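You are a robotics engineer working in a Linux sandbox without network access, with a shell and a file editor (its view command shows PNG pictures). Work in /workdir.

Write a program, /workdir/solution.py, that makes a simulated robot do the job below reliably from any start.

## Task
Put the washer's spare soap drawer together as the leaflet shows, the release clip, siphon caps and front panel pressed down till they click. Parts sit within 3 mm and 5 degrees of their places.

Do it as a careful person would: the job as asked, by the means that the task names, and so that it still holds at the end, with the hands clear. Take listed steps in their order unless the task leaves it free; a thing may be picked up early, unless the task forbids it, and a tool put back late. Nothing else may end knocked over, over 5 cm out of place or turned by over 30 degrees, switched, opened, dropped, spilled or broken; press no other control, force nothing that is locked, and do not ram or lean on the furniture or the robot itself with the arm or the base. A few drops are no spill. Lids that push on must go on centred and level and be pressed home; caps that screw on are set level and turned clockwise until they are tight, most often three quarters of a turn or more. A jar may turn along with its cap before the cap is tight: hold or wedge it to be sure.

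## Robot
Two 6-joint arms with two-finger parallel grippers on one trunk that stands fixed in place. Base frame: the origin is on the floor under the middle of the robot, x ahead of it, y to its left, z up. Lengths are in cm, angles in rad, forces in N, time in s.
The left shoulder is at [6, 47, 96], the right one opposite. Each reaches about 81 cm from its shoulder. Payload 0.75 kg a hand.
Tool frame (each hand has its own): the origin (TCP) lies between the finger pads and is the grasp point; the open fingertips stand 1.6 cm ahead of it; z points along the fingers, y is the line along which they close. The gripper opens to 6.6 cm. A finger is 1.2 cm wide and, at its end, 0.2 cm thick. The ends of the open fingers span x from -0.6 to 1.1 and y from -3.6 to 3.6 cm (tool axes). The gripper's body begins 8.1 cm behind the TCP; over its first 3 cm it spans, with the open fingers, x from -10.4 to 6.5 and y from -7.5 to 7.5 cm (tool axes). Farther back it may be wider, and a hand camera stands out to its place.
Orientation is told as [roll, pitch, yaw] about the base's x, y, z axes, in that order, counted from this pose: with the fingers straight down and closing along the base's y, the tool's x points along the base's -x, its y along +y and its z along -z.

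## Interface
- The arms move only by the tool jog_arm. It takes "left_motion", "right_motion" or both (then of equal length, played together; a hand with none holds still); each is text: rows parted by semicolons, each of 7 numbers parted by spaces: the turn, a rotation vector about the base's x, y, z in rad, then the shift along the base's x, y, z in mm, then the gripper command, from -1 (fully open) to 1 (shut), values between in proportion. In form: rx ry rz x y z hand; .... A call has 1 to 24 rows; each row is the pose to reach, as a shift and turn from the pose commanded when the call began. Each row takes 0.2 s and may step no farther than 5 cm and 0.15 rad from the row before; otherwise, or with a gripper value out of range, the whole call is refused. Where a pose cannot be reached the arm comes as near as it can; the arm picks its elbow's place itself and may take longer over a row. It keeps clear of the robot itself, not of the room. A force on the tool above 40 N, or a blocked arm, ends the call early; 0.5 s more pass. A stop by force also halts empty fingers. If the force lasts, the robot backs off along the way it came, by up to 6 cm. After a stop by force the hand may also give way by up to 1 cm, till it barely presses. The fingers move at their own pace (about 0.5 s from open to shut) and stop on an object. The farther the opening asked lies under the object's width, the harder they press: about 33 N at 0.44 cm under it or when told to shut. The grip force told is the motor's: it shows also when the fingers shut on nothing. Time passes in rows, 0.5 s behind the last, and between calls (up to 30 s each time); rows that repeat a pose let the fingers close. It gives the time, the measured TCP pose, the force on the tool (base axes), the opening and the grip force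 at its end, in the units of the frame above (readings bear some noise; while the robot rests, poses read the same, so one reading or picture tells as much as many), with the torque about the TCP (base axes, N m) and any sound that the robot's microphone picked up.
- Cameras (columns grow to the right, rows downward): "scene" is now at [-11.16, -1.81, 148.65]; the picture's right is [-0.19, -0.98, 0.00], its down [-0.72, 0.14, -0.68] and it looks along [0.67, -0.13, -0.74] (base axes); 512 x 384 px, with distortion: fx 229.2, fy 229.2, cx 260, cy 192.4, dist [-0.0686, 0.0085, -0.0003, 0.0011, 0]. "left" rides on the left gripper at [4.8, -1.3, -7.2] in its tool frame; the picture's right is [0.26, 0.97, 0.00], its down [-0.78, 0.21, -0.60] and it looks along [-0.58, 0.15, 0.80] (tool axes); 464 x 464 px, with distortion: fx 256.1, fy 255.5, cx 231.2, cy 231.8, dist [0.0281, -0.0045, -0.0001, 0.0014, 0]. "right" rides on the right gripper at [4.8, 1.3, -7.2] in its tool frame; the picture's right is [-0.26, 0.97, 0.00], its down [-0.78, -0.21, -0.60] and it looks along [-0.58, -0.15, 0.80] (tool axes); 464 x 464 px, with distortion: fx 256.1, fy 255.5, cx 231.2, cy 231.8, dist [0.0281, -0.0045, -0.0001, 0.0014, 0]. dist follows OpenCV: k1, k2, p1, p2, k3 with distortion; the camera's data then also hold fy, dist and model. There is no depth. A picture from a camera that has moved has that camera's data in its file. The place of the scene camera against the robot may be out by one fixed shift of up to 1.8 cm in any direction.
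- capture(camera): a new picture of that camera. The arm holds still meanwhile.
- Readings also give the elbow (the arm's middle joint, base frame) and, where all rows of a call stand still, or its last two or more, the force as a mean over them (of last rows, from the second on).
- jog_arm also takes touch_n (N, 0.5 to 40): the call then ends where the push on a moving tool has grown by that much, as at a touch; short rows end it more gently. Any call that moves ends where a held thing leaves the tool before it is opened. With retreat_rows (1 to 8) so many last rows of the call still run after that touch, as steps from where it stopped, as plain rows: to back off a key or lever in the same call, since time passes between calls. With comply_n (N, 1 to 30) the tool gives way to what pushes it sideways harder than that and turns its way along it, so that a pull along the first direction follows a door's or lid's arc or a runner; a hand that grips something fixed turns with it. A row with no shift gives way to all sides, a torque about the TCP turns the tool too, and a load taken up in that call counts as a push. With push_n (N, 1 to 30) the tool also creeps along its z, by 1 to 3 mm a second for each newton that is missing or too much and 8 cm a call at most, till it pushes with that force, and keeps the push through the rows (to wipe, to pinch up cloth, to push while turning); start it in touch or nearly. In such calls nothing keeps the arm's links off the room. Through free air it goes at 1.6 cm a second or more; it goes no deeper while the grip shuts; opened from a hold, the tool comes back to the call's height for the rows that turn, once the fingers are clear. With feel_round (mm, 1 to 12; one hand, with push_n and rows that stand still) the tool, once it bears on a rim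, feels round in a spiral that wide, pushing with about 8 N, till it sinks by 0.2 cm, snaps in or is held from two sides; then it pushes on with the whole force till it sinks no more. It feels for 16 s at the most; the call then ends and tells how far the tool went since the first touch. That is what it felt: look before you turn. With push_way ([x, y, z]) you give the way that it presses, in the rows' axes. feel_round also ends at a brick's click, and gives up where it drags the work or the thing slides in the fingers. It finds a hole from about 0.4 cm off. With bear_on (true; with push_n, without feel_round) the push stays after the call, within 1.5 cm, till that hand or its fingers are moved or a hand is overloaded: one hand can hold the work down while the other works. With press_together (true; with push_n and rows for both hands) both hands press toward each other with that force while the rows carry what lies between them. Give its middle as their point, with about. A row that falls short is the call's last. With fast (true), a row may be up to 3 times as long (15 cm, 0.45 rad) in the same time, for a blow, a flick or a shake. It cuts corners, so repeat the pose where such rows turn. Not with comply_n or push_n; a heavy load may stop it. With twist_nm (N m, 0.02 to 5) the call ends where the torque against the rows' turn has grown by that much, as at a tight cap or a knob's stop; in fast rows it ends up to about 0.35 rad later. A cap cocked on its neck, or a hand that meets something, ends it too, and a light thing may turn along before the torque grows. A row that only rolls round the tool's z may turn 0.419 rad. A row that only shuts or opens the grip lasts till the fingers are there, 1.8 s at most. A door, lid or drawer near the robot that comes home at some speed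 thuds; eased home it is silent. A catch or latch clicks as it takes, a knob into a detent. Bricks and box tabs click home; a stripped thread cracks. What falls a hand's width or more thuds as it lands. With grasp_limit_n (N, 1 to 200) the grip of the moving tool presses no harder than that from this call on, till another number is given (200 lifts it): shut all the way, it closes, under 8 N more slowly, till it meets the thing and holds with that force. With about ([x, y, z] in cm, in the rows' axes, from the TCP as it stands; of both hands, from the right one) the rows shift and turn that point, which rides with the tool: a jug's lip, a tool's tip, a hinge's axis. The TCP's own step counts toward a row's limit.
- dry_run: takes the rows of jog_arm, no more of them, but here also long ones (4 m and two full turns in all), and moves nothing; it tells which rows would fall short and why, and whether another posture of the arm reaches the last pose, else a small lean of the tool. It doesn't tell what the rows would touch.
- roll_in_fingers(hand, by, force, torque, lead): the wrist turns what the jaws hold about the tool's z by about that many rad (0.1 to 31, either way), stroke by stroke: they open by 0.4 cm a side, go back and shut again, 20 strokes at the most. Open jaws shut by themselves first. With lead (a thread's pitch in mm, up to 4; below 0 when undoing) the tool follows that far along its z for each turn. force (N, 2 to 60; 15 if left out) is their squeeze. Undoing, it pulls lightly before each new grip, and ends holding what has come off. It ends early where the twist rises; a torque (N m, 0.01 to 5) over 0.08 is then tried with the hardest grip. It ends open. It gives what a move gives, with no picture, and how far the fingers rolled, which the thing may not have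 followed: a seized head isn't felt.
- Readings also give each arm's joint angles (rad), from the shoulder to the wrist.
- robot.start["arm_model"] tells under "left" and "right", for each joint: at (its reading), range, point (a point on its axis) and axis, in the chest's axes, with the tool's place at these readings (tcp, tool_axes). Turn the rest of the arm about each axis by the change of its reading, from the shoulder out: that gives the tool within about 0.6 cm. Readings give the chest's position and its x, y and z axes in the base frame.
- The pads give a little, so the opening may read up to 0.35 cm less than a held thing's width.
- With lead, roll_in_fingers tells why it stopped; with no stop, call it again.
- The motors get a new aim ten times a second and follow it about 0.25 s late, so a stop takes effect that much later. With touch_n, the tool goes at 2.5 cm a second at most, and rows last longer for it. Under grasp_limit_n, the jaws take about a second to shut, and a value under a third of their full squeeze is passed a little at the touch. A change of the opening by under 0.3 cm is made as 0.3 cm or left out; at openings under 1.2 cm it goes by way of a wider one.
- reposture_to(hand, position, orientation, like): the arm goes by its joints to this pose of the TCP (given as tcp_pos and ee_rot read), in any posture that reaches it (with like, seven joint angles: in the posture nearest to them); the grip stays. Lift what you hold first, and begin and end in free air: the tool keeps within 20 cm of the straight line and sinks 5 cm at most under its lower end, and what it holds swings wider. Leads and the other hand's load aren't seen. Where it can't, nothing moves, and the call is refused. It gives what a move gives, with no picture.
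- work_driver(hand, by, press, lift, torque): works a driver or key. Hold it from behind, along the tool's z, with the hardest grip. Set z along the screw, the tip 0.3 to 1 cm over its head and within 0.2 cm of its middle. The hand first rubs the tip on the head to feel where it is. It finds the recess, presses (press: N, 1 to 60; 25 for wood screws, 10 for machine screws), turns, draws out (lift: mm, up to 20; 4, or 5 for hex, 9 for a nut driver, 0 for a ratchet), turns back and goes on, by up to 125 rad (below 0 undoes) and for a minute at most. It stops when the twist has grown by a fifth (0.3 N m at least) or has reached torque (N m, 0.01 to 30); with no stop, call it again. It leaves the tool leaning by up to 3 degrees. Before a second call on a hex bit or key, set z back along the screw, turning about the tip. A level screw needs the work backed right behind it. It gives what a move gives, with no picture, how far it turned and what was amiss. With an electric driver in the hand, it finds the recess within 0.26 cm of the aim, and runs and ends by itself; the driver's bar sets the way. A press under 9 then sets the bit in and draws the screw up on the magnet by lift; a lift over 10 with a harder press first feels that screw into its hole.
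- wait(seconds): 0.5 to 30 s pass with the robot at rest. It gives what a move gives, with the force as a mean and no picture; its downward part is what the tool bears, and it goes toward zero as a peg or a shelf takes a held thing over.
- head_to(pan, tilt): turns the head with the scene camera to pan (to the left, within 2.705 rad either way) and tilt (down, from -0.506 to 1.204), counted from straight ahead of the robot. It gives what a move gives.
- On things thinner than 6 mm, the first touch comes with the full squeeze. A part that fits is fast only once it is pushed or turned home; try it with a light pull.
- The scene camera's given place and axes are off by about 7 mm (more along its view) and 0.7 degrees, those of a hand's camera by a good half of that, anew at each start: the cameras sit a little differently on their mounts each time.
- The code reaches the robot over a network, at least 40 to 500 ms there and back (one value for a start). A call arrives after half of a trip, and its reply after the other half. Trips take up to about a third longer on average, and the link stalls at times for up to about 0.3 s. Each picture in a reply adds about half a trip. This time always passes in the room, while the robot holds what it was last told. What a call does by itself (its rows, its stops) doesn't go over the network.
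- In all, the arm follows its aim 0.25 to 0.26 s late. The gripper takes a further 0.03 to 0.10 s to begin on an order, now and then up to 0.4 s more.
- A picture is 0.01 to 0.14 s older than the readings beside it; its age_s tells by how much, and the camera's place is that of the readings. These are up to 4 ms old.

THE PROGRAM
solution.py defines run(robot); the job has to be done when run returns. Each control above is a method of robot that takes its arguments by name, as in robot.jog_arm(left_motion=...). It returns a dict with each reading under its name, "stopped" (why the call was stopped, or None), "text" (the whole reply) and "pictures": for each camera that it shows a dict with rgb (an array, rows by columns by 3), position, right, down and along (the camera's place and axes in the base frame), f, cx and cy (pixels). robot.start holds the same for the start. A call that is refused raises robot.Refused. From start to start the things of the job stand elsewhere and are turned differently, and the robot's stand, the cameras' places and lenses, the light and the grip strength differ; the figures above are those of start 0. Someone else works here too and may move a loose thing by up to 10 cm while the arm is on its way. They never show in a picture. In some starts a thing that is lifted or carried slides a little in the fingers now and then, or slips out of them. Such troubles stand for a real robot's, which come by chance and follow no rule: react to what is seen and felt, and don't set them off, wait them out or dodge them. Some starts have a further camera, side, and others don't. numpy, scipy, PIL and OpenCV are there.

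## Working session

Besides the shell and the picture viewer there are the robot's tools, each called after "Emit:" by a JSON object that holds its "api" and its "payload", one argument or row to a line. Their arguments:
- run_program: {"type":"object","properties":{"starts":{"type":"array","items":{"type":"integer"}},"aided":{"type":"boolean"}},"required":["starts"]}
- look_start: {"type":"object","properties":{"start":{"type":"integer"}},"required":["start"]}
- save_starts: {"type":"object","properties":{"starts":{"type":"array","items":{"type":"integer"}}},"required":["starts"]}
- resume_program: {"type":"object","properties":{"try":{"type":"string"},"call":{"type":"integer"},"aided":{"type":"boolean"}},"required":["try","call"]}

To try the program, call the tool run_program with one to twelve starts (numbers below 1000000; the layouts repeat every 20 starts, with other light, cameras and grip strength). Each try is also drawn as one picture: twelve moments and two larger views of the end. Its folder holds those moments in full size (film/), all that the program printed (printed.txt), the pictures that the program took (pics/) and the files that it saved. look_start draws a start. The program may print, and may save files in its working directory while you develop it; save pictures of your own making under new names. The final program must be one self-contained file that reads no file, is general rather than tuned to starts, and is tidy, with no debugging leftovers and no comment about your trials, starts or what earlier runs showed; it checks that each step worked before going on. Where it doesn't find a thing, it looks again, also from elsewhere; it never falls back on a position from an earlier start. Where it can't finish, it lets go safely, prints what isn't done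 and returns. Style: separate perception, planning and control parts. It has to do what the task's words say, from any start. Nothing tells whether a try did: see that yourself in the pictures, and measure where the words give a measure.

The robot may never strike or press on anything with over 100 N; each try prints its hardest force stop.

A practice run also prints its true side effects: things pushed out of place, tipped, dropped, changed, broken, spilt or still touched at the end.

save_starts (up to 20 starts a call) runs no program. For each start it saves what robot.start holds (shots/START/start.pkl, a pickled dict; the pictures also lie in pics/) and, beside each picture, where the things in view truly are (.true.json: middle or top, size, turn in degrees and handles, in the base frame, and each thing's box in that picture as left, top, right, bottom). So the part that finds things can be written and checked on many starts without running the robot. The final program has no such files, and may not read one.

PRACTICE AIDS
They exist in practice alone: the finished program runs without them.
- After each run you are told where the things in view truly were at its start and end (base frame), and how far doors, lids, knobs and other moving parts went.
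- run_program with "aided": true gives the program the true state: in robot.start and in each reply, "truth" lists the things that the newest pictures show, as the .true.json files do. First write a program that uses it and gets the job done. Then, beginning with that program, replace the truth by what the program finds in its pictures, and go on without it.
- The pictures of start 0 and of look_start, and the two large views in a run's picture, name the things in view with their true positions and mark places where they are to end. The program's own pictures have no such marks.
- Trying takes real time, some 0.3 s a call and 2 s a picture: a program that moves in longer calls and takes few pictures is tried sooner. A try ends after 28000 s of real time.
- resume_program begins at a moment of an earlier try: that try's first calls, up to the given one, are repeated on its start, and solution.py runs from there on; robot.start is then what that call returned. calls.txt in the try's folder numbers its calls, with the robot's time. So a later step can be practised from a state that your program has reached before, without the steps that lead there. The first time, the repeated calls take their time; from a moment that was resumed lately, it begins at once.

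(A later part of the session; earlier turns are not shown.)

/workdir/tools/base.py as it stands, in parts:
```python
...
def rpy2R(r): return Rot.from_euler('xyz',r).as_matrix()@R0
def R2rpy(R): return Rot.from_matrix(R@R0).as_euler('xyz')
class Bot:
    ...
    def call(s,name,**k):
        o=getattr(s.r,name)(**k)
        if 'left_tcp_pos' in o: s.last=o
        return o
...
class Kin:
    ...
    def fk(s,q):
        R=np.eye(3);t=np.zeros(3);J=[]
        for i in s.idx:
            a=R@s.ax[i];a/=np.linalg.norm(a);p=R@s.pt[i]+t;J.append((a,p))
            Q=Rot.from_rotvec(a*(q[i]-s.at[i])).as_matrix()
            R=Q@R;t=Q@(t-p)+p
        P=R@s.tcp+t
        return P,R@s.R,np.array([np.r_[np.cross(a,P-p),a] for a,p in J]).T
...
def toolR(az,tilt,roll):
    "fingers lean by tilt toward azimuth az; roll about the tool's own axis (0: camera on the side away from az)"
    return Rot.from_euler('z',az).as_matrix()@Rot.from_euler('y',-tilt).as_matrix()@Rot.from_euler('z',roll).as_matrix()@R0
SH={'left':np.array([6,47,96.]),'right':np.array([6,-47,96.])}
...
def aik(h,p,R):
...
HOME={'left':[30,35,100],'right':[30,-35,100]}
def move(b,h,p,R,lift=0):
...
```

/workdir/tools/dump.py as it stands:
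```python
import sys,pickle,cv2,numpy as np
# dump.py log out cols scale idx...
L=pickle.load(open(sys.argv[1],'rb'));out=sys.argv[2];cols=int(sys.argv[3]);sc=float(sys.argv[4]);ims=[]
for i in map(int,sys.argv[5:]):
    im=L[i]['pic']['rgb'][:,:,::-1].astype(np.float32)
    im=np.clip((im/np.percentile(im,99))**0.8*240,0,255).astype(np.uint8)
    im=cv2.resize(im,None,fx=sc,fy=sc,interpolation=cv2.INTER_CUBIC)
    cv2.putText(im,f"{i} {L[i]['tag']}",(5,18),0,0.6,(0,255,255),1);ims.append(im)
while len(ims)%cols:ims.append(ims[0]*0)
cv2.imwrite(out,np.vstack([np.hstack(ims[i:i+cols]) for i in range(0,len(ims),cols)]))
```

```bash
cd /workdir; cat > /tmp/j.py <<'E'
import sys;sys.path.insert(0,'/workdir/tools')
from base import *
np.set_printoptions(precision=1,suppress=True,linewidth=200)
L=pickle.load(open('/workdir/runs/006_start0/log.pkl','rb'))
print([(i,r['tag']) for i,r in enumerate(L[:16])])
S=[r for r in L if r['tag'] in('s0','step')]
st=[np.eye(3)[a]*s for a in range(3) for s in(.1,.1,.1,.1,.1,-.1,-.1,-.1,-.1,-.1,-.1,-.1,.5,-.3)]
p=np.array([50,5,87.]);R=toolR(0,.5,0);q00=None;I=[0,1,3,4,5,6]
for r,d in zip(S,[np.zeros(3)]+st):
    p=p+d;qc=aik('left',p,R);rd=r['read'];q=aik('left',rd['left_tcp_pos'],rpy2R(rd['left_ee_rot']))
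    if q00 is None:q00=qc;print(np.round(qc,2).tolist())
    print((qc-q00)[I]*1e3,(q-q00)[I]*1e3,(qc-q)[I]*1e3,np.array(rd['left_ft_force']))
E
python3 /tmp/j.py; python3 tools/dump.py runs/006_start0/log.pkl v/a.png 4 0.9 0 4 8 1 10 11 12 13
```

```text
[(0, 'f6.60'), (1, 'f6.60'), (2, 'f4.99'), (3, 'f4.99'), (4, 'f3.30'), (5, 'f3.30'), (6, 'f1.61'), (7, 'f1.69'), (8, 'f0.00'), (9, 'f0.00'), (10, 'side'), (11, 'side'), (12, 'side'), (13, 'side'), (14, 's0'), (15, 'step')]
[0.88, 0.79, 0.0, 1.06, -0.45, 1.0, 1.08]
[0. 0. 0. 0. 0. 0.] [  3.6   2.6  -0.1 -15.3  18.8   6.1] [ -3.6  -2.6   0.1  15.3 -18.8  -6.1] [-1.   0.8  1.9]
[-1.4  2.6 -4.9  1.   1.5 -2.7] [  3.8   3.1  -0.1 -17.1  16.6   5.7] [ -5.2  -0.5  -4.8  18.1 -15.1  -8.3] [-2.2  2.8  2.3]
[-2.8  5.3 -9.9  2.1  3.  -5.3] [  4.2   6.3  -4.4 -16.2  20.8   5.9] [ -7.   -1.1  -5.5  18.2 -17.9 -11.2] [-6.1  8.1  0.7]
[ -4.3   7.9 -14.9   3.1   4.5  -8. ] [  4.    8.8  -7.5 -17.1  16.8   6.9] [ -8.2  -0.9  -7.5  20.2 -12.3 -14.9] [-8.3  9.5  0.8]
[ -5.7  10.6 -20.    4.1   6.  -10.7] [  4.3  15.2 -19.6 -17.5  20.7   0.9] [-10.   -4.7  -0.3  21.7 -14.6 -11.6] [-8.7 10.   0.1]
[ -7.1  13.3 -25.    5.2   7.6 -13.3] [  2.1  17.  -23.3 -17.   22.3  -0.3] [ -9.2  -3.7  -1.7  22.1 -14.7 -13. ] [-7.2  8.   0.5]
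[ -5.7  10.6 -20.    4.1   6.  -10.7] [  1.9  18.9 -27.3 -16.3  24.   -1.6] [ -7.6  -8.3   7.3  20.5 -18.   -9. ] [-3.7  5.8  0.2]
[ -4.3   7.9 -14.9   3.1   4.5  -8. ] [  1.9  19.  -27.2 -16.4  23.8  -1.5] [ -6.1 -11.1  12.3  19.5 -19.3  -6.5] [-0.2  0.4  1.1]
[-2.8  5.3 -9.9  2.1  3.  -5.3] [  1.9  18.7 -25.8 -16.7  22.9  -0.9] [ -4.8 -13.4  15.9  18.7 -19.9  -4.4] [-0.4  0.4  1.4]
[-1.4  2.6 -4.9  1.   1.5 -2.7] [  2.2  19.6 -23.6 -16.5  24.8  -0.5] [ -3.6 -17.   18.7  17.5 -23.3  -2.1] [ 4.4 -4.7  0.9]
[0. 0. 0. 0. 0. 0.] [  3.2  18.4 -11.6 -15.5  21.4   4.8] [ -3.2 -18.4  11.6  15.5 -21.4  -4.8] [ 5.6 -7.6 -0.4]
[ 1.4 -2.6  4.9 -1.  -1.5  2.7] [  4.6  17.2  -8.6 -16.3  20.5   7.1] [ -3.2 -19.8  13.5  15.2 -21.9  -4.4] [ 5.6 -6.5  0.4]
[ 2.9 -5.2  9.8 -2.1 -2.9  5.3] [  8.3  17.8  -3.  -19.3  19.2  11.6] [ -5.4 -23.   12.7  17.2 -22.1  -6.3] [ 6.3 -7.8  0.6]
[ -4.3   7.9 -14.9   3.1   4.5  -8. ] [  8.2  17.5 -10.7 -18.7  18.2   7.5] [-12.5  -9.6  -4.3  21.8 -13.7 -15.5] [-6.   7.3 -0.9]
[0. 0. 0. 0. 0. 0.] [  8.1  17.7 -11.3 -18.6  18.6   7.1] [ -8.1 -17.7  11.3  18.6 -18.6  -7.1] [ 3.9 -5.3 -0.3]
[-1.2 -3.2  6.  -0.5 -3.   0.3] [  7.6  17.   -8.6 -16.9  17.5   6.5] [ -8.7 -20.2  14.6  16.5 -20.5  -6.2] [ 3.3 -4.6 -0.7]
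[-2.3 -6.3 11.9 -0.9 -6.   0.5] [  7.9  18.1  -7.7 -18.7  19.9   8.4] [-10.2 -24.4  19.6  17.8 -25.9  -7.9] [ 5.9 -7.3  0.9]
[-3.5 -9.5 17.8 -1.4 -9.   0.8] [  7.6  16.7  -4.7 -18.6  17.5   7. ] [-11.1 -26.1  22.5  17.2 -26.5  -6.2] [ 5.4 -7.  -0.8]
[ -4.7 -12.6  23.7  -1.9 -11.9   1. ] [  7.6  16.3   8.8 -17.7  10.8   7. ] [-12.3 -28.8  14.8  15.8 -22.8  -6. ] [ 7.7 -9.2 -1.2]
[ -5.9 -15.7  29.5  -2.3 -14.9   1.2] [  6.4  17.   12.1 -17.6   9.5   7.3] [-12.3 -32.7  17.4  15.2 -24.4  -6.1] [  8.5 -10.3  -1.5]
[ -4.7 -12.6  23.7  -1.9 -11.9   1. ] [  5.2  16.6  11.7 -17.3  10.    6.7] [ -9.9 -29.2  11.9  15.5 -22.   -5.7] [ 1.9 -2.5 -1.9]
[-3.5 -9.5 17.8 -1.4 -9.   0.8] [  5.2  14.9  14.7 -18.9   6.7   8.9] [ -8.7 -24.3   3.1  17.5 -15.7  -8.2] [ 1.6 -1.4 -2.3]
[-2.3 -6.3 11.9 -0.9 -6.   0.5] [  5.2  14.9  13.2 -18.4   8.    8.1] [ -7.5 -21.2  -1.3  17.5 -14.   -7.6] [-3.   3.5 -2. ]
[-1.2 -3.2  6.  -0.5 -3.   0.3] [  4.9  14.7   2.2 -18.4  14.6   6.4] [ -6.1 -17.9   3.8  17.9 -17.6  -6.1] [-5.   5.7 -1.4]
[0. 0. 0. 0. 0. 0.] [  5.6  14.5  -7.2 -18.2  21.2   8.5] [ -5.6 -14.5   7.2  18.2 -21.2  -8.5] [-6.1  8.  -0.9]
[ 1.2  3.2 -6.   0.5  3.  -0.3] [  7.3  15.4 -15.6 -18.7  25.9   8.3] [ -6.2 -12.2   9.6  19.2 -22.9  -8.6] [-6.   8.1 -0.7]
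[  2.3   6.4 -12.1   0.9   6.1  -0.6] [ 10.3  15.3 -15.5 -20.3  26.2   9.2] [ -8.   -8.9   3.4  21.3 -20.2  -9.8] [-7.   9.7  0.7]
[-3.5 -9.5 17.8 -1.4 -9.   0.8] [  9.6  15.8   1.3 -18.4  18.8   7.8] [-13.1 -25.3  16.5  17.  -27.8  -7.1] [ 5.9 -8.3 -0.3]
[0. 0. 0. 0. 0. 0.] [  9.1  15.2   2.7 -18.5  17.8   7.8] [ -9.1 -15.2  -2.7  18.5 -17.8  -7.8] [-3.8  4.8 -2.6]
[ 0.  -1.2 -1.2  0.7  2.2 -1.3] [  8.4  14.4   1.6 -18.1  19.7   7.1] [ -8.4 -15.6  -2.8  18.7 -17.5  -8.3] [-4.5  4.9 -2.2]
[ 0.  -2.4 -2.5  1.3  4.3 -2.5] [  8.9  15.  -13.  -18.3  28.2   4.1] [ -8.9 -17.4  10.6  19.6 -23.9  -6.6] [-4.2  5.8 -0.9]
[ 0.  -3.5 -3.7  2.   6.5 -3.8] [  8.6  13.6 -11.1 -18.3  25.4   4.1] [ -8.6 -17.1   7.3  20.3 -18.9  -7.9] [-2.1  2.  -1.6]
[ 0.  -4.7 -5.   2.7  8.7 -5. ] [  9.   14.9 -14.1 -18.   29.4   3.5] [ -9.  -19.6   9.1  20.7 -20.7  -8.5] [-3.   4.5 -2.1]
[ 0.  -5.9 -6.3  3.3 10.9 -6.3] [  8.7  15.1 -15.2 -17.   31.    1.6] [ -8.7 -21.    8.9  20.3 -20.   -7.8] [-3.3  4.2 -1.3]
[ 0.  -4.7 -5.   2.7  8.7 -5. ] [  8.2  15.  -16.5 -15.2  32.    0.5] [ -8.2 -19.7  11.5  17.8 -23.2  -5.5] [-2.1  3.  -1.1]
[ 0.  -3.5 -3.7  2.   6.5 -3.8] [  8.2  15.4 -17.8 -14.9  32.8  -0.1] [ -8.2 -18.9  14.1  16.9 -26.3  -3.7] [-3.6  3.8 -0.5]
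[ 0.  -2.4 -2.5  1.3  4.3 -2.5] [  8.8  14.9 -16.6 -17.3  31.5   2.1] [ -8.8 -17.2  14.1  18.6 -27.1  -4.6] [-3.7  3.8  0.3]
[ 0.  -1.2 -1.2  0.7  2.2 -1.3] [  8.9  15.7 -18.4 -17.   32.5   1.6] [ -8.9 -16.9  17.2  17.7 -30.3  -2.9] [-3.7  3.9  0.5]
[0. 0. 0. 0. 0. 0.] [  9.1  15.  -16.2 -17.3  26.7   2.6] [ -9.1 -15.   16.2  17.3 -26.7  -2.6] [ 0.6 -1.4  2.1]
[ 0.   1.2  1.2 -0.7 -2.2  1.3] [  8.8  15.7 -17.  -16.6  25.7   3.7] [ -8.8 -14.5  18.2  15.9 -27.9  -2.5] [ 2.1 -1.9  2.1]
[ 0.   2.4  2.4 -1.4 -4.3  2.5] [  9.   16.6 -18.  -16.6  25.9   5.6] [ -9.  -14.2  20.4  15.2 -30.2  -3.1] [ 0.4 -2.1  2.9]
[ 0.  -3.5 -3.7  2.   6.5 -3.8] [  8.4  16.3 -17.  -16.6  25.1   5.3] [ -8.4 -19.8  13.3  18.6 -18.5  -9.1] [0.8 0.3 0.1]
[ 0.  0. -0.  0.  0. -0.] [  8.7  17.3 -18.8 -17.5  27.7   5.8] [ -8.7 -17.3  18.8  17.5 -27.7  -5.8] [-5.7  6.8  0.4]
```

View /workdir/v/a.png

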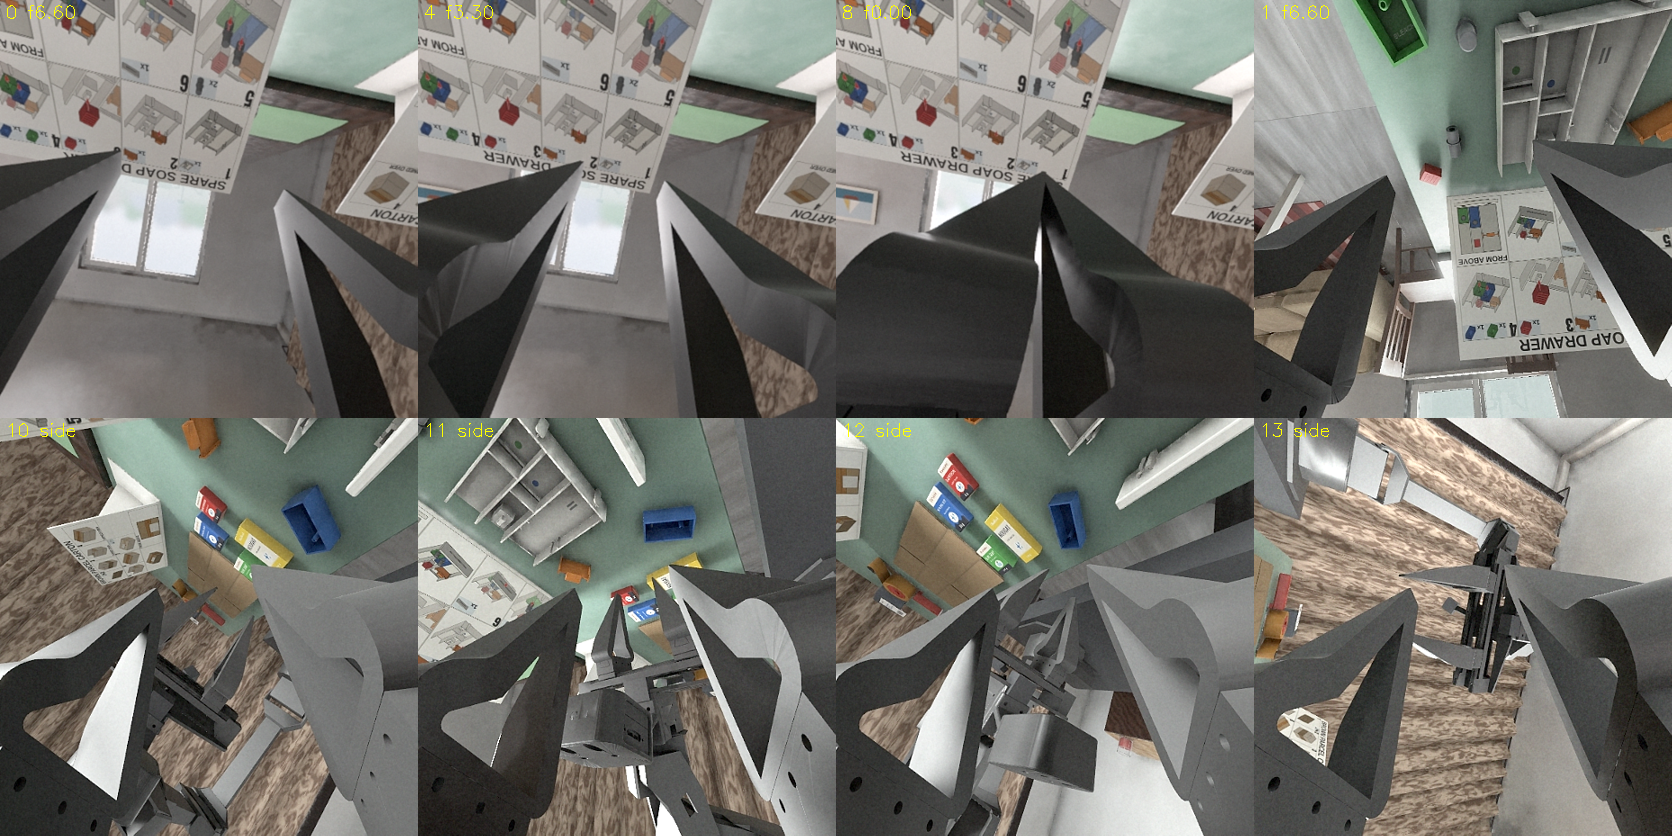

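```bash
cd /workdir
cat tools/base.py > solution.py; cat >> solution.py <<'E'
def run(robot):
    np.set_printoptions(precision=2,suppress=True)
    b=Bot(robot);b.kin={h:Kin(robot.start['arm_model'][h]) for h in SH};h='left';k=b.kin[h]
    move(b,'right',HOME['right'],rpy2R([0,0,0]))
    print(robot.dry_run(left_motion='0 0 0 900 0 0 -1'))
    p=np.array([50,7,90.]);R=toolR(-.3,0.45,0);qc=aik(h,p,R)
    o=b.call('reposture_to',hand=h,position=list(p),orientation=list(R2rpy(R)),like=list(qc));print(o['text'])
    data=[]
    def go(Q):
        nonlocal qc
        a0,c0,_=k.fk(qc);rows=[]
        for q in Q:
            a,c,_=k.fk(q);rows.append(' '.join('%.5f'%v for v in [*Rot.from_matrix(c@c0.T).as_rotvec(),*((a-a0)*10),-1]))
        o=b.call('jog_arm',left_motion='; '.join(rows));qc=Q[-1].copy()
        data.append((qc,{a:o[a] for a in o if a.startswith('left') or a=='time_s'}))
    q0=qc.copy();go([q0])
    ramp=np.r_[np.arange(3,45,3),np.arange(45,-45,-3),np.arange(-45,1,3)]*1e-3
    for j in(0,1,3,5):
        for v in ramp:
            q=q0.copy();q[j]+=v
            if j==0:q[4]+=v;q[6]+=v
            go([q])
    pickle.dump(data,open('ramp.pkl','wb'))
E
```

```text
(no output)
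```

Emit:
{"api": "run_program", "payload": {
  "starts": [0,2],
  "aided": true
}}

```text
start 0: the program ran to its end; ended at 256 s after 244 calls; force stops 0; side effects: none; picture: runs/007_start0/film.png
truly, at the start (base frame, cm): soap drawer body middle [48.7, 5.2, 76.4], turned -88.0 degrees; softener insert middle [30.8, 21.6, 75.9], turned 63.0 degrees; bleach insert middle [36.9, -14.0, 75.9], turned 108.0 degrees; liquid detergent gate middle [53.0, 20.1, 76.8], turned 124.0 degrees; siphon cap middle [39.1, -6.9, 76.4], turned -20.0 degrees; siphon cap middle [52.9, -10.0, 74.9], turned 0.0 degrees; release clip middle [58.7, -15.0, 75.1], turned -35.0 degrees; drawer front panel middle [30.5, 1.1, 77.6], turned -89.0 degrees; almond nougat box middle [35.0, 35.0, 75.3], turned -88.0 degrees; saffron tin middle [49.5, 35.5, 75.2], turned -95.0 degrees; olive soap box middle [34.0, 43.8, 75.7], turned -88.0 degrees; sewing kit tin middle [48.0, 44.0, 75.2], turned -92.0 degrees; soap drawer leaflet middle [76.0, 7.3, 87.3], turned -92.0 degrees
truly, at the end (base frame, cm): soap drawer body middle [48.7, 5.2, 76.4], turned -88.0 degrees; softener insert middle [30.8, 21.6, 75.9], turned 63.0 degrees; bleach insert middle [36.9, -14.0, 75.9], turned 108.0 degrees; liquid detergent gate middle [53.0, 20.1, 76.8], turned 124.0 degrees; siphon cap middle [39.1, -6.9, 76.4], turned -20.0 degrees; siphon cap middle [52.9, -10.0, 74.9], turned 0.0 degrees; release clip middle [58.7, -15.0, 75.1], turned -35.0 degrees; drawer front panel middle [30.5, 1.1, 77.6], turned -89.0 degrees; soap drawer leaflet middle [76.0, 7.3, 87.3], turned -92.0 degrees; saffron tin middle [49.5, 35.5, 75.2], turned -95.0 degrees; almond nougat box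 middle [35.0, 35.0, 75.3], turned -88.0 degrees; sewing kit tin middle [48.0, 44.0, 75.2], turned -92.0 degrees; olive soap box middle [34.0, 43.8, 75.7], turned -88.0 degrees
oap drawer body', 'centre': [48.7, 5.2, 76.4], 'size': [17.0, 20.7, 4.8], 'yaw': -88.0, 'tilt': 0, 'foot_top_z': [74.0, 78.8]}, {'name': 'softener insert', 'centre': [30.8, 21.6, 75.9], 'size': [4.3, 9.0, 3.8], 'yaw': 63.0, 'tilt': 0, 'foot_top_z': [74.0, 77.8]}, {'name': 'bleach insert', 'centre': [36.9, -14.0, 75.9], 'size': [4.3, 6.6, 3.8], 'yaw': 108.0, 'tilt': 0, 'foot_top_z': [74.0, 77.8]}, {'name': 'liquid detergent gate', 'centre': [53.0, 20.1, 76.8], 'size': [6.9, 1.6, 5.6], 'yaw': 124.0, 'tilt': 0, 'foot_top_z': [74.0, 79.6]}, {'name': 'siphon cap', 'centre': [39.1, -6.9, 76.4], 'size': [1.8, 1.8, 4.8], 'yaw': -20.0, 'tilt': 0, 'foot_top_z': [74.0, 78.8]}, {'name': 'siphon cap', 'centre': [52.9, -10.0, 74.9], 'size': [1.8, 1.8, 4.8], 'yaw': 0.0, 'tilt': 90, 'foot_top_z': [74.0, 75.8]}, {'name': 'release clip', 'centre': [58.7, -15.0, 75.1], 'size': [2.4, 3.2, 2.2], 'yaw': -35.0, 'tilt': 0, 'foot_top_z': [74.0, 76.2]}, {'name': 'drawer front panel', 'centre': [30.5, 1.1, 77.6], 'size': [19.0, 2.4, 7.2], 'yaw': -89.0, 'tilt': 0, 'foot_top_z': [74.0, 81.2]}, {'name': 'almond nougat box', 'centre': [35.0, 35.0, 75.3], 'size': [5.0, 12.5, 2.6], 'yaw': -88.0, 'tilt': 0, 'foot_top_z': [74.0, 76.6]}, {'name': 'saffron tin', 'centre': [49.5, 35.5, 75.2], 'size': [4.6, 6.6, 2.4], 'yaw': -95.0, 'tilt': 0, 'foot_top_z': [74.0, 76.4]}, {'name': 'olive soap box', 'centre': [34.0, 43.8, 75.7], 'size': [5.4, 8.5, 3.4], 'yaw': -88.0, 'tilt': 0, 'foot_top_z': [74.0, 77.4]}, {'name': 'sewing kit tin', 'centre': [48.0, 44.0, 75.2], 'size': [5.6, 9.2, 2.4], 'yaw': -92.0, 'tilt': 0, 'foot_top_z': [74.0, 76.4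]}, {'name': 'soap drawer leaflet', 'centre': [76.0, 7.3, 87.3], 'size': [42.0, 19.3, 26.5], 'yaw': -92.0, 'tilt': 0, 'foot_top_z': [74.0, 100.5]}], 'pictures': {}}
time_s: 5.0
left_tcp_pos: [49.52, 7.37, 88.94]
left_ee_rot: [0.005, -0.421, -0.295]
left_ft_force: [-6.7, 7.0, 0.5]
left_ft_torque: [0.05, 0.21, 0.11]
left_width: 6.6
left_grasp_force: 0.0
left_joint angles: [0.808, 0.656, 0.0, 1.216, -0.26, 0.916, 0.635]
left_elbow: [21.92, 30.3, 116.1]
right_tcp_pos: [30.15, -34.9, 100.25]
right_ee_rot: [-0.003, 0.003, 0.002]
right_ft_force: [4.7, 2.3, 1.6]
right_ft_torque: [-0.17, 0.13, -0.01]
right_width: 6.6
right_grasp_force: 0.0
right_joint angles: [0.464, -0.271, 0.0, 2.053, -0.002, 1.365, 0.463]
right_elbow: [3.99, -48.01, 126.5]
chest position: [-0.01, 0.01, 95.99]
chest axes: [[1.0, 0.0, 0.0], [0.0, 1.0, 0.0], [0.0, 0.0, 1.0]]
head pan, tilt: [-0.187, 0.826]

start 2: the program ran to its end; ended at 232 s after 244 calls; force stops 0; side effects: none; picture: runs/007_start2/film.png
truly, at the start (base frame, cm): soap drawer body middle [48.6, 6.2, 76.4], turned -81.0 degrees; softener insert middle [31.7, 23.1, 75.9], turned 158.0 degrees; bleach insert middle [26.8, -0.8, 75.9], turned 44.0 degrees; liquid detergent gate middle [35.3, -9.5, 76.8], turned 49.0 degrees; siphon cap middle [45.8, -9.5, 74.9], turned -147.0 degrees; siphon cap middle [59.4, -6.7, 76.4], turned 32.0 degrees; release clip middle [54.9, -11.9, 75.1], turned -143.0 degrees; drawer front panel middle [33.5, 6.8, 77.6], turned -90.0 degrees; almond nougat box middle [35.0, 35.0, 75.3], turned -88.0 degrees; saffron tin middle [49.5, 35.5, 75.2], turned -95.0 degrees; olive soap box middle [34.0, 43.8, 75.7], turned -88.0 degrees; sewing kit tin middle [48.0, 44.0, 75.2],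 turned -92.0 degrees; soap drawer leaflet middle [74.1, 6.0, 87.3], turned -84.0 degrees
truly, at the end (base frame, cm): soap drawer body middle [48.6, 6.2, 76.4], turned -81.0 degrees; softener insert middle [31.7, 23.1, 75.9], turned 158.0 degrees; bleach insert middle [26.8, -0.8, 75.9], turned 44.0 degrees; liquid detergent gate middle [35.3, -9.5, 76.8], turned 49.0 degrees; siphon cap middle [45.8, -9.5, 74.9], turned -147.0 degrees; siphon cap middle [59.4, -6.7, 76.4], turned 32.0 degrees; release clip middle [54.9, -11.9, 75.1], turned -143.0 degrees; drawer front panel middle [33.5, 6.8, 77.6], turned -90.0 degrees; soap drawer leaflet middle [74.1, 6.0, 87.3], turned -84.0 degrees; saffron tin middle [49.5, 35.5, 75.2], turned -95.0 degrees; almond nougat box middle [35.0, 35.0, 75.3], turned -88.0 degrees; sewing kit tin middle [48.0, 44.0, 75.2], turned -92.0 degrees; olive soap box middle [34.0, 43.8, 75.7], turned -88.0 degrees
e': 'soap drawer body', 'centre': [48.6, 6.2, 76.4], 'size': [17.0, 20.7, 4.8], 'yaw': -81.0, 'tilt': 0, 'foot_top_z': [74.0, 78.8]}, {'name': 'softener insert', 'centre': [31.7, 23.1, 75.9], 'size': [4.3, 9.0, 3.8], 'yaw': 158.0, 'tilt': 0, 'foot_top_z': [74.0, 77.8]}, {'name': 'bleach insert', 'centre': [26.8, -0.8, 75.9], 'size': [4.3, 6.6, 3.8], 'yaw': 44.0, 'tilt': 0, 'foot_top_z': [74.0, 77.8]}, {'name': 'liquid detergent gate', 'centre': [35.3, -9.5, 76.8], 'size': [6.9, 1.6, 5.6], 'yaw': 49.0, 'tilt': 0, 'foot_top_z': [74.0, 79.6]}, {'name': 'siphon cap', 'centre': [45.8, -9.5, 74.9], 'size': [1.8, 1.8, 4.8], 'yaw': -147.0, 'tilt': 90, 'foot_top_z': [74.0, 75.8]}, {'name': 'siphon cap', 'centre': [59.4, -6.7, 76.4], 'size': [1.8, 1.8, 4.8], 'yaw': 32.0, 'tilt': 0, 'foot_top_z': [74.0, 78.8]}, {'name': 'release clip', 'centre':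 [54.9, -11.9, 75.1], 'size': [2.4, 3.2, 2.2], 'yaw': -143.0, 'tilt': 0, 'foot_top_z': [74.0, 76.2]}, {'name': 'drawer front panel', 'centre': [33.5, 6.8, 77.6], 'size': [19.0, 2.4, 7.2], 'yaw': -90.0, 'tilt': 0, 'foot_top_z': [74.0, 81.2]}, {'name': 'almond nougat box', 'centre': [35.0, 35.0, 75.3], 'size': [5.0, 12.5, 2.6], 'yaw': -88.0, 'tilt': 0, 'foot_top_z': [74.0, 76.6]}, {'name': 'saffron tin', 'centre': [49.5, 35.5, 75.2], 'size': [4.6, 6.6, 2.4], 'yaw': -95.0, 'tilt': 0, 'foot_top_z': [74.0, 76.4]}, {'name': 'olive soap box', 'centre': [34.0, 43.8, 75.7], 'size': [5.4, 8.5, 3.4], 'yaw': -88.0, 'tilt': 0, 'foot_top_z': [74.0, 77.4]}, {'name': 'sewing kit tin', 'centre': [48.0, 44.0, 75.2], 'size': [5.6, 9.2, 2.4], 'yaw': -92.0, 'tilt': 0, 'foot_top_z': [74.0, 76.4]}, {'name': 'soap drawer leaflet', 'centre': [74.1, 6.0, 87.3], 'size': [42.0, 19.3, 26.5], 'yaw': -84.0, 'tilt': 0, 'foot_top_z': [74.0, 100.5]}], 'pictures': {}}
time_s: 5.5
left_tcp_pos: [49.57, 7.43, 89.04]
left_ee_rot: [0.016, -0.423, -0.302]
left_ft_force: [-7.6, 7.7, 0.5]
left_ft_torque: [0.13, 0.18, 0.1]
left_width: 6.6
left_grasp_force: 0.0
left_joint angles: [0.81, 0.656, 0.0, 1.213, -0.271, 0.923, 0.637]
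left_elbow: [21.89, 30.3, 116.1]
right_tcp_pos: [29.97, -34.93, 100.01]
right_ee_rot: [0.004, 0.006, 0.0]
right_ft_force: [4.8, 3.1, 1.6]
right_ft_torque: [-0.15, 0.14, -0.04]
right_width: 6.6
right_grasp_force: 0.0
right_joint angles: [0.463, -0.274, 0.0, 2.063, 0.005, 1.356, 0.461]
right_elbow: [3.89, -48.12, 126.49]
chest position: [0.02, 0.0, 95.99]
chest axes: [[1.0, 0.0, 0.0], [0.0, 1.0, 0.0], [0.0, 0.0, 1.0]]
head pan, tilt: [0.218, 1.021]
```

```bash
cd /workdir; head -c 500 runs/007_start0/printed.txt; echo; python3 -c "import matplotlib" ; cat > tools/plot.py <<'E'
import cv2,numpy as np
COL=[(200,0,0),(0,0,220),(0,150,0),(0,150,200),(150,0,150),(120,120,0)]
def plot(series,title='',W=400,H=300,lines=True):
    im=np.full((H,W,3),255,np.uint8);X=np.concatenate([s[0] for s in series]);Y=np.concatenate([s[1] for s in series])
    x0,x1,y0,y1=X.min(),X.max()+1e-9,Y.min(),Y.max()+1e-9
    f=lambda x,y:(int(40+(x-x0)/(x1-x0)*(W-50)),int(H-20-(y-y0)/(y1-y0)*(H-40)))
    for t in np.linspace(0,1,5):
        y=y0+t*(y1-y0);cv2.line(im,f(x0,y),f(x1,y),(225,225,225));cv2.putText(im,'%.3g'%y,(0,f(x0,y)[1]),0,.35,(0,0,0))
        x=x0+t*(x1-x0);cv2.line(im,f(x,y0),f(x,y1),(225,225,225));cv2.putText(im,'%.3g'%x,(f(x,y0)[0]-12,H-5),0,.35,(0,0,0))
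    for k,(x,y) in enumerate(series):
        P=[f(a,b) for a,b in zip(x,y)]
        for p in P:cv2.circle(im,p,2,COL[k%6],-1)
        if lines:cv2.polylines(im,[np.array(P)],False,COL[k%6])
    cv2.putText(im,title,(45,12),0,.45,(0,0,0));return im
def grid(ims,cols,out):
    while len(ims)%cols:ims.append(ims[0]*0)
    cv2.imwrite(out,np.vstack([np.hstack(ims[i:i+cols]) for i in range(0,len(ims),cols)]))
E
cat > /tmp/r.py <<'E'
import sys;sys.path.insert(0,'/workdir/tools')
from base import *;from plot import *
ims=[];D=[pickle.load(open(f'/workdir/runs/007_start{i}/ramp.pkl','rb')) for i in(0,2)]
for j,b in[(0,0),(1,1),(3,2),(4,0),(5,3),(6,0)]:
    S=[]
    for d in D:
        q0=d[0][0];seg=d[1+60*b:61+60*b];S.append((np.array([(c-q0)[j]*1e3 for c,r in seg]),np.array([(r['left_joint angles']-q0)[j]*1e3 for c,r in seg])))
    ims.append(plot(S,f'joint {j}'))
grid(ims,3,'/workdir/v/a.png')
E
python3 /tmp/r.py
```

```text
{'stopped': None, 'text': 'left hand would fall short: row 1 (row 1: the arm is stretched; short by 74.9 cm and 0.0 rad; no clear posture reaches the last pose from here)', 'left hand would fall short': 'row 1 (row 1: the arm is stretched; short by 74.9 cm and 0.0 rad; no clear posture reaches the last pose from here)', 'truth': [{'name': 'soap drawer body', 'centre': [48.7, 5.2, 76.4], 'size': [17.0, 20.7, 4.8], 'yaw': -88.0, 'tilt': 0, 'foot_top_z': [74.0, 78.8]}, {'name': 'softener insert', 'Traceback (most recent call last):
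  File "<string>", line 1, in <module>
    import matplotlib
ModuleNotFoundError: No module named 'matplotlib'
```

View /workdir/v/a.png

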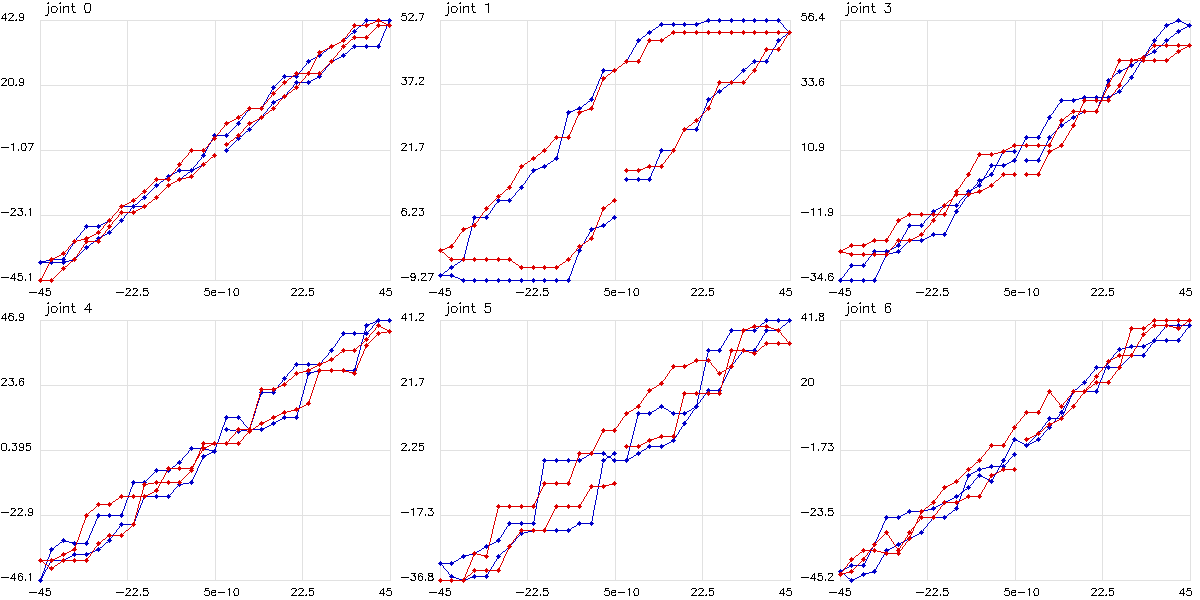

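```bash
cd /workdir
python3 - <<'E'
import pickle,cv2,numpy as np
L=pickle.load(open('runs/006_start0/log.pkl','rb'));ims=[]
for i in(15,1):
    im=L[i]['pic']['rgb'][:,:,::-1].astype(np.float32)
    im=np.clip((im/200)**0.6*255,0,255).astype(np.uint8)[120:]
    im=cv2.resize(im,None,fx=2,fy=2,interpolation=cv2.INTER_CUBIC)
    for x in range(0,464,50):
        cv2.putText(im,str(x),(2*x,10),0,.4,(0,255,255))
        for y in range(150,464,50):cv2.circle(im,(2*x,2*(y-120)),1,(0,255,255),-1);cv2.putText(im,str(y),(0,2*(y-120)),0,.4,(0,255,255))
    ims.append(im)
cv2.imwrite('v/a.png',np.hstack(ims))
E
```

```text
(no output)
```

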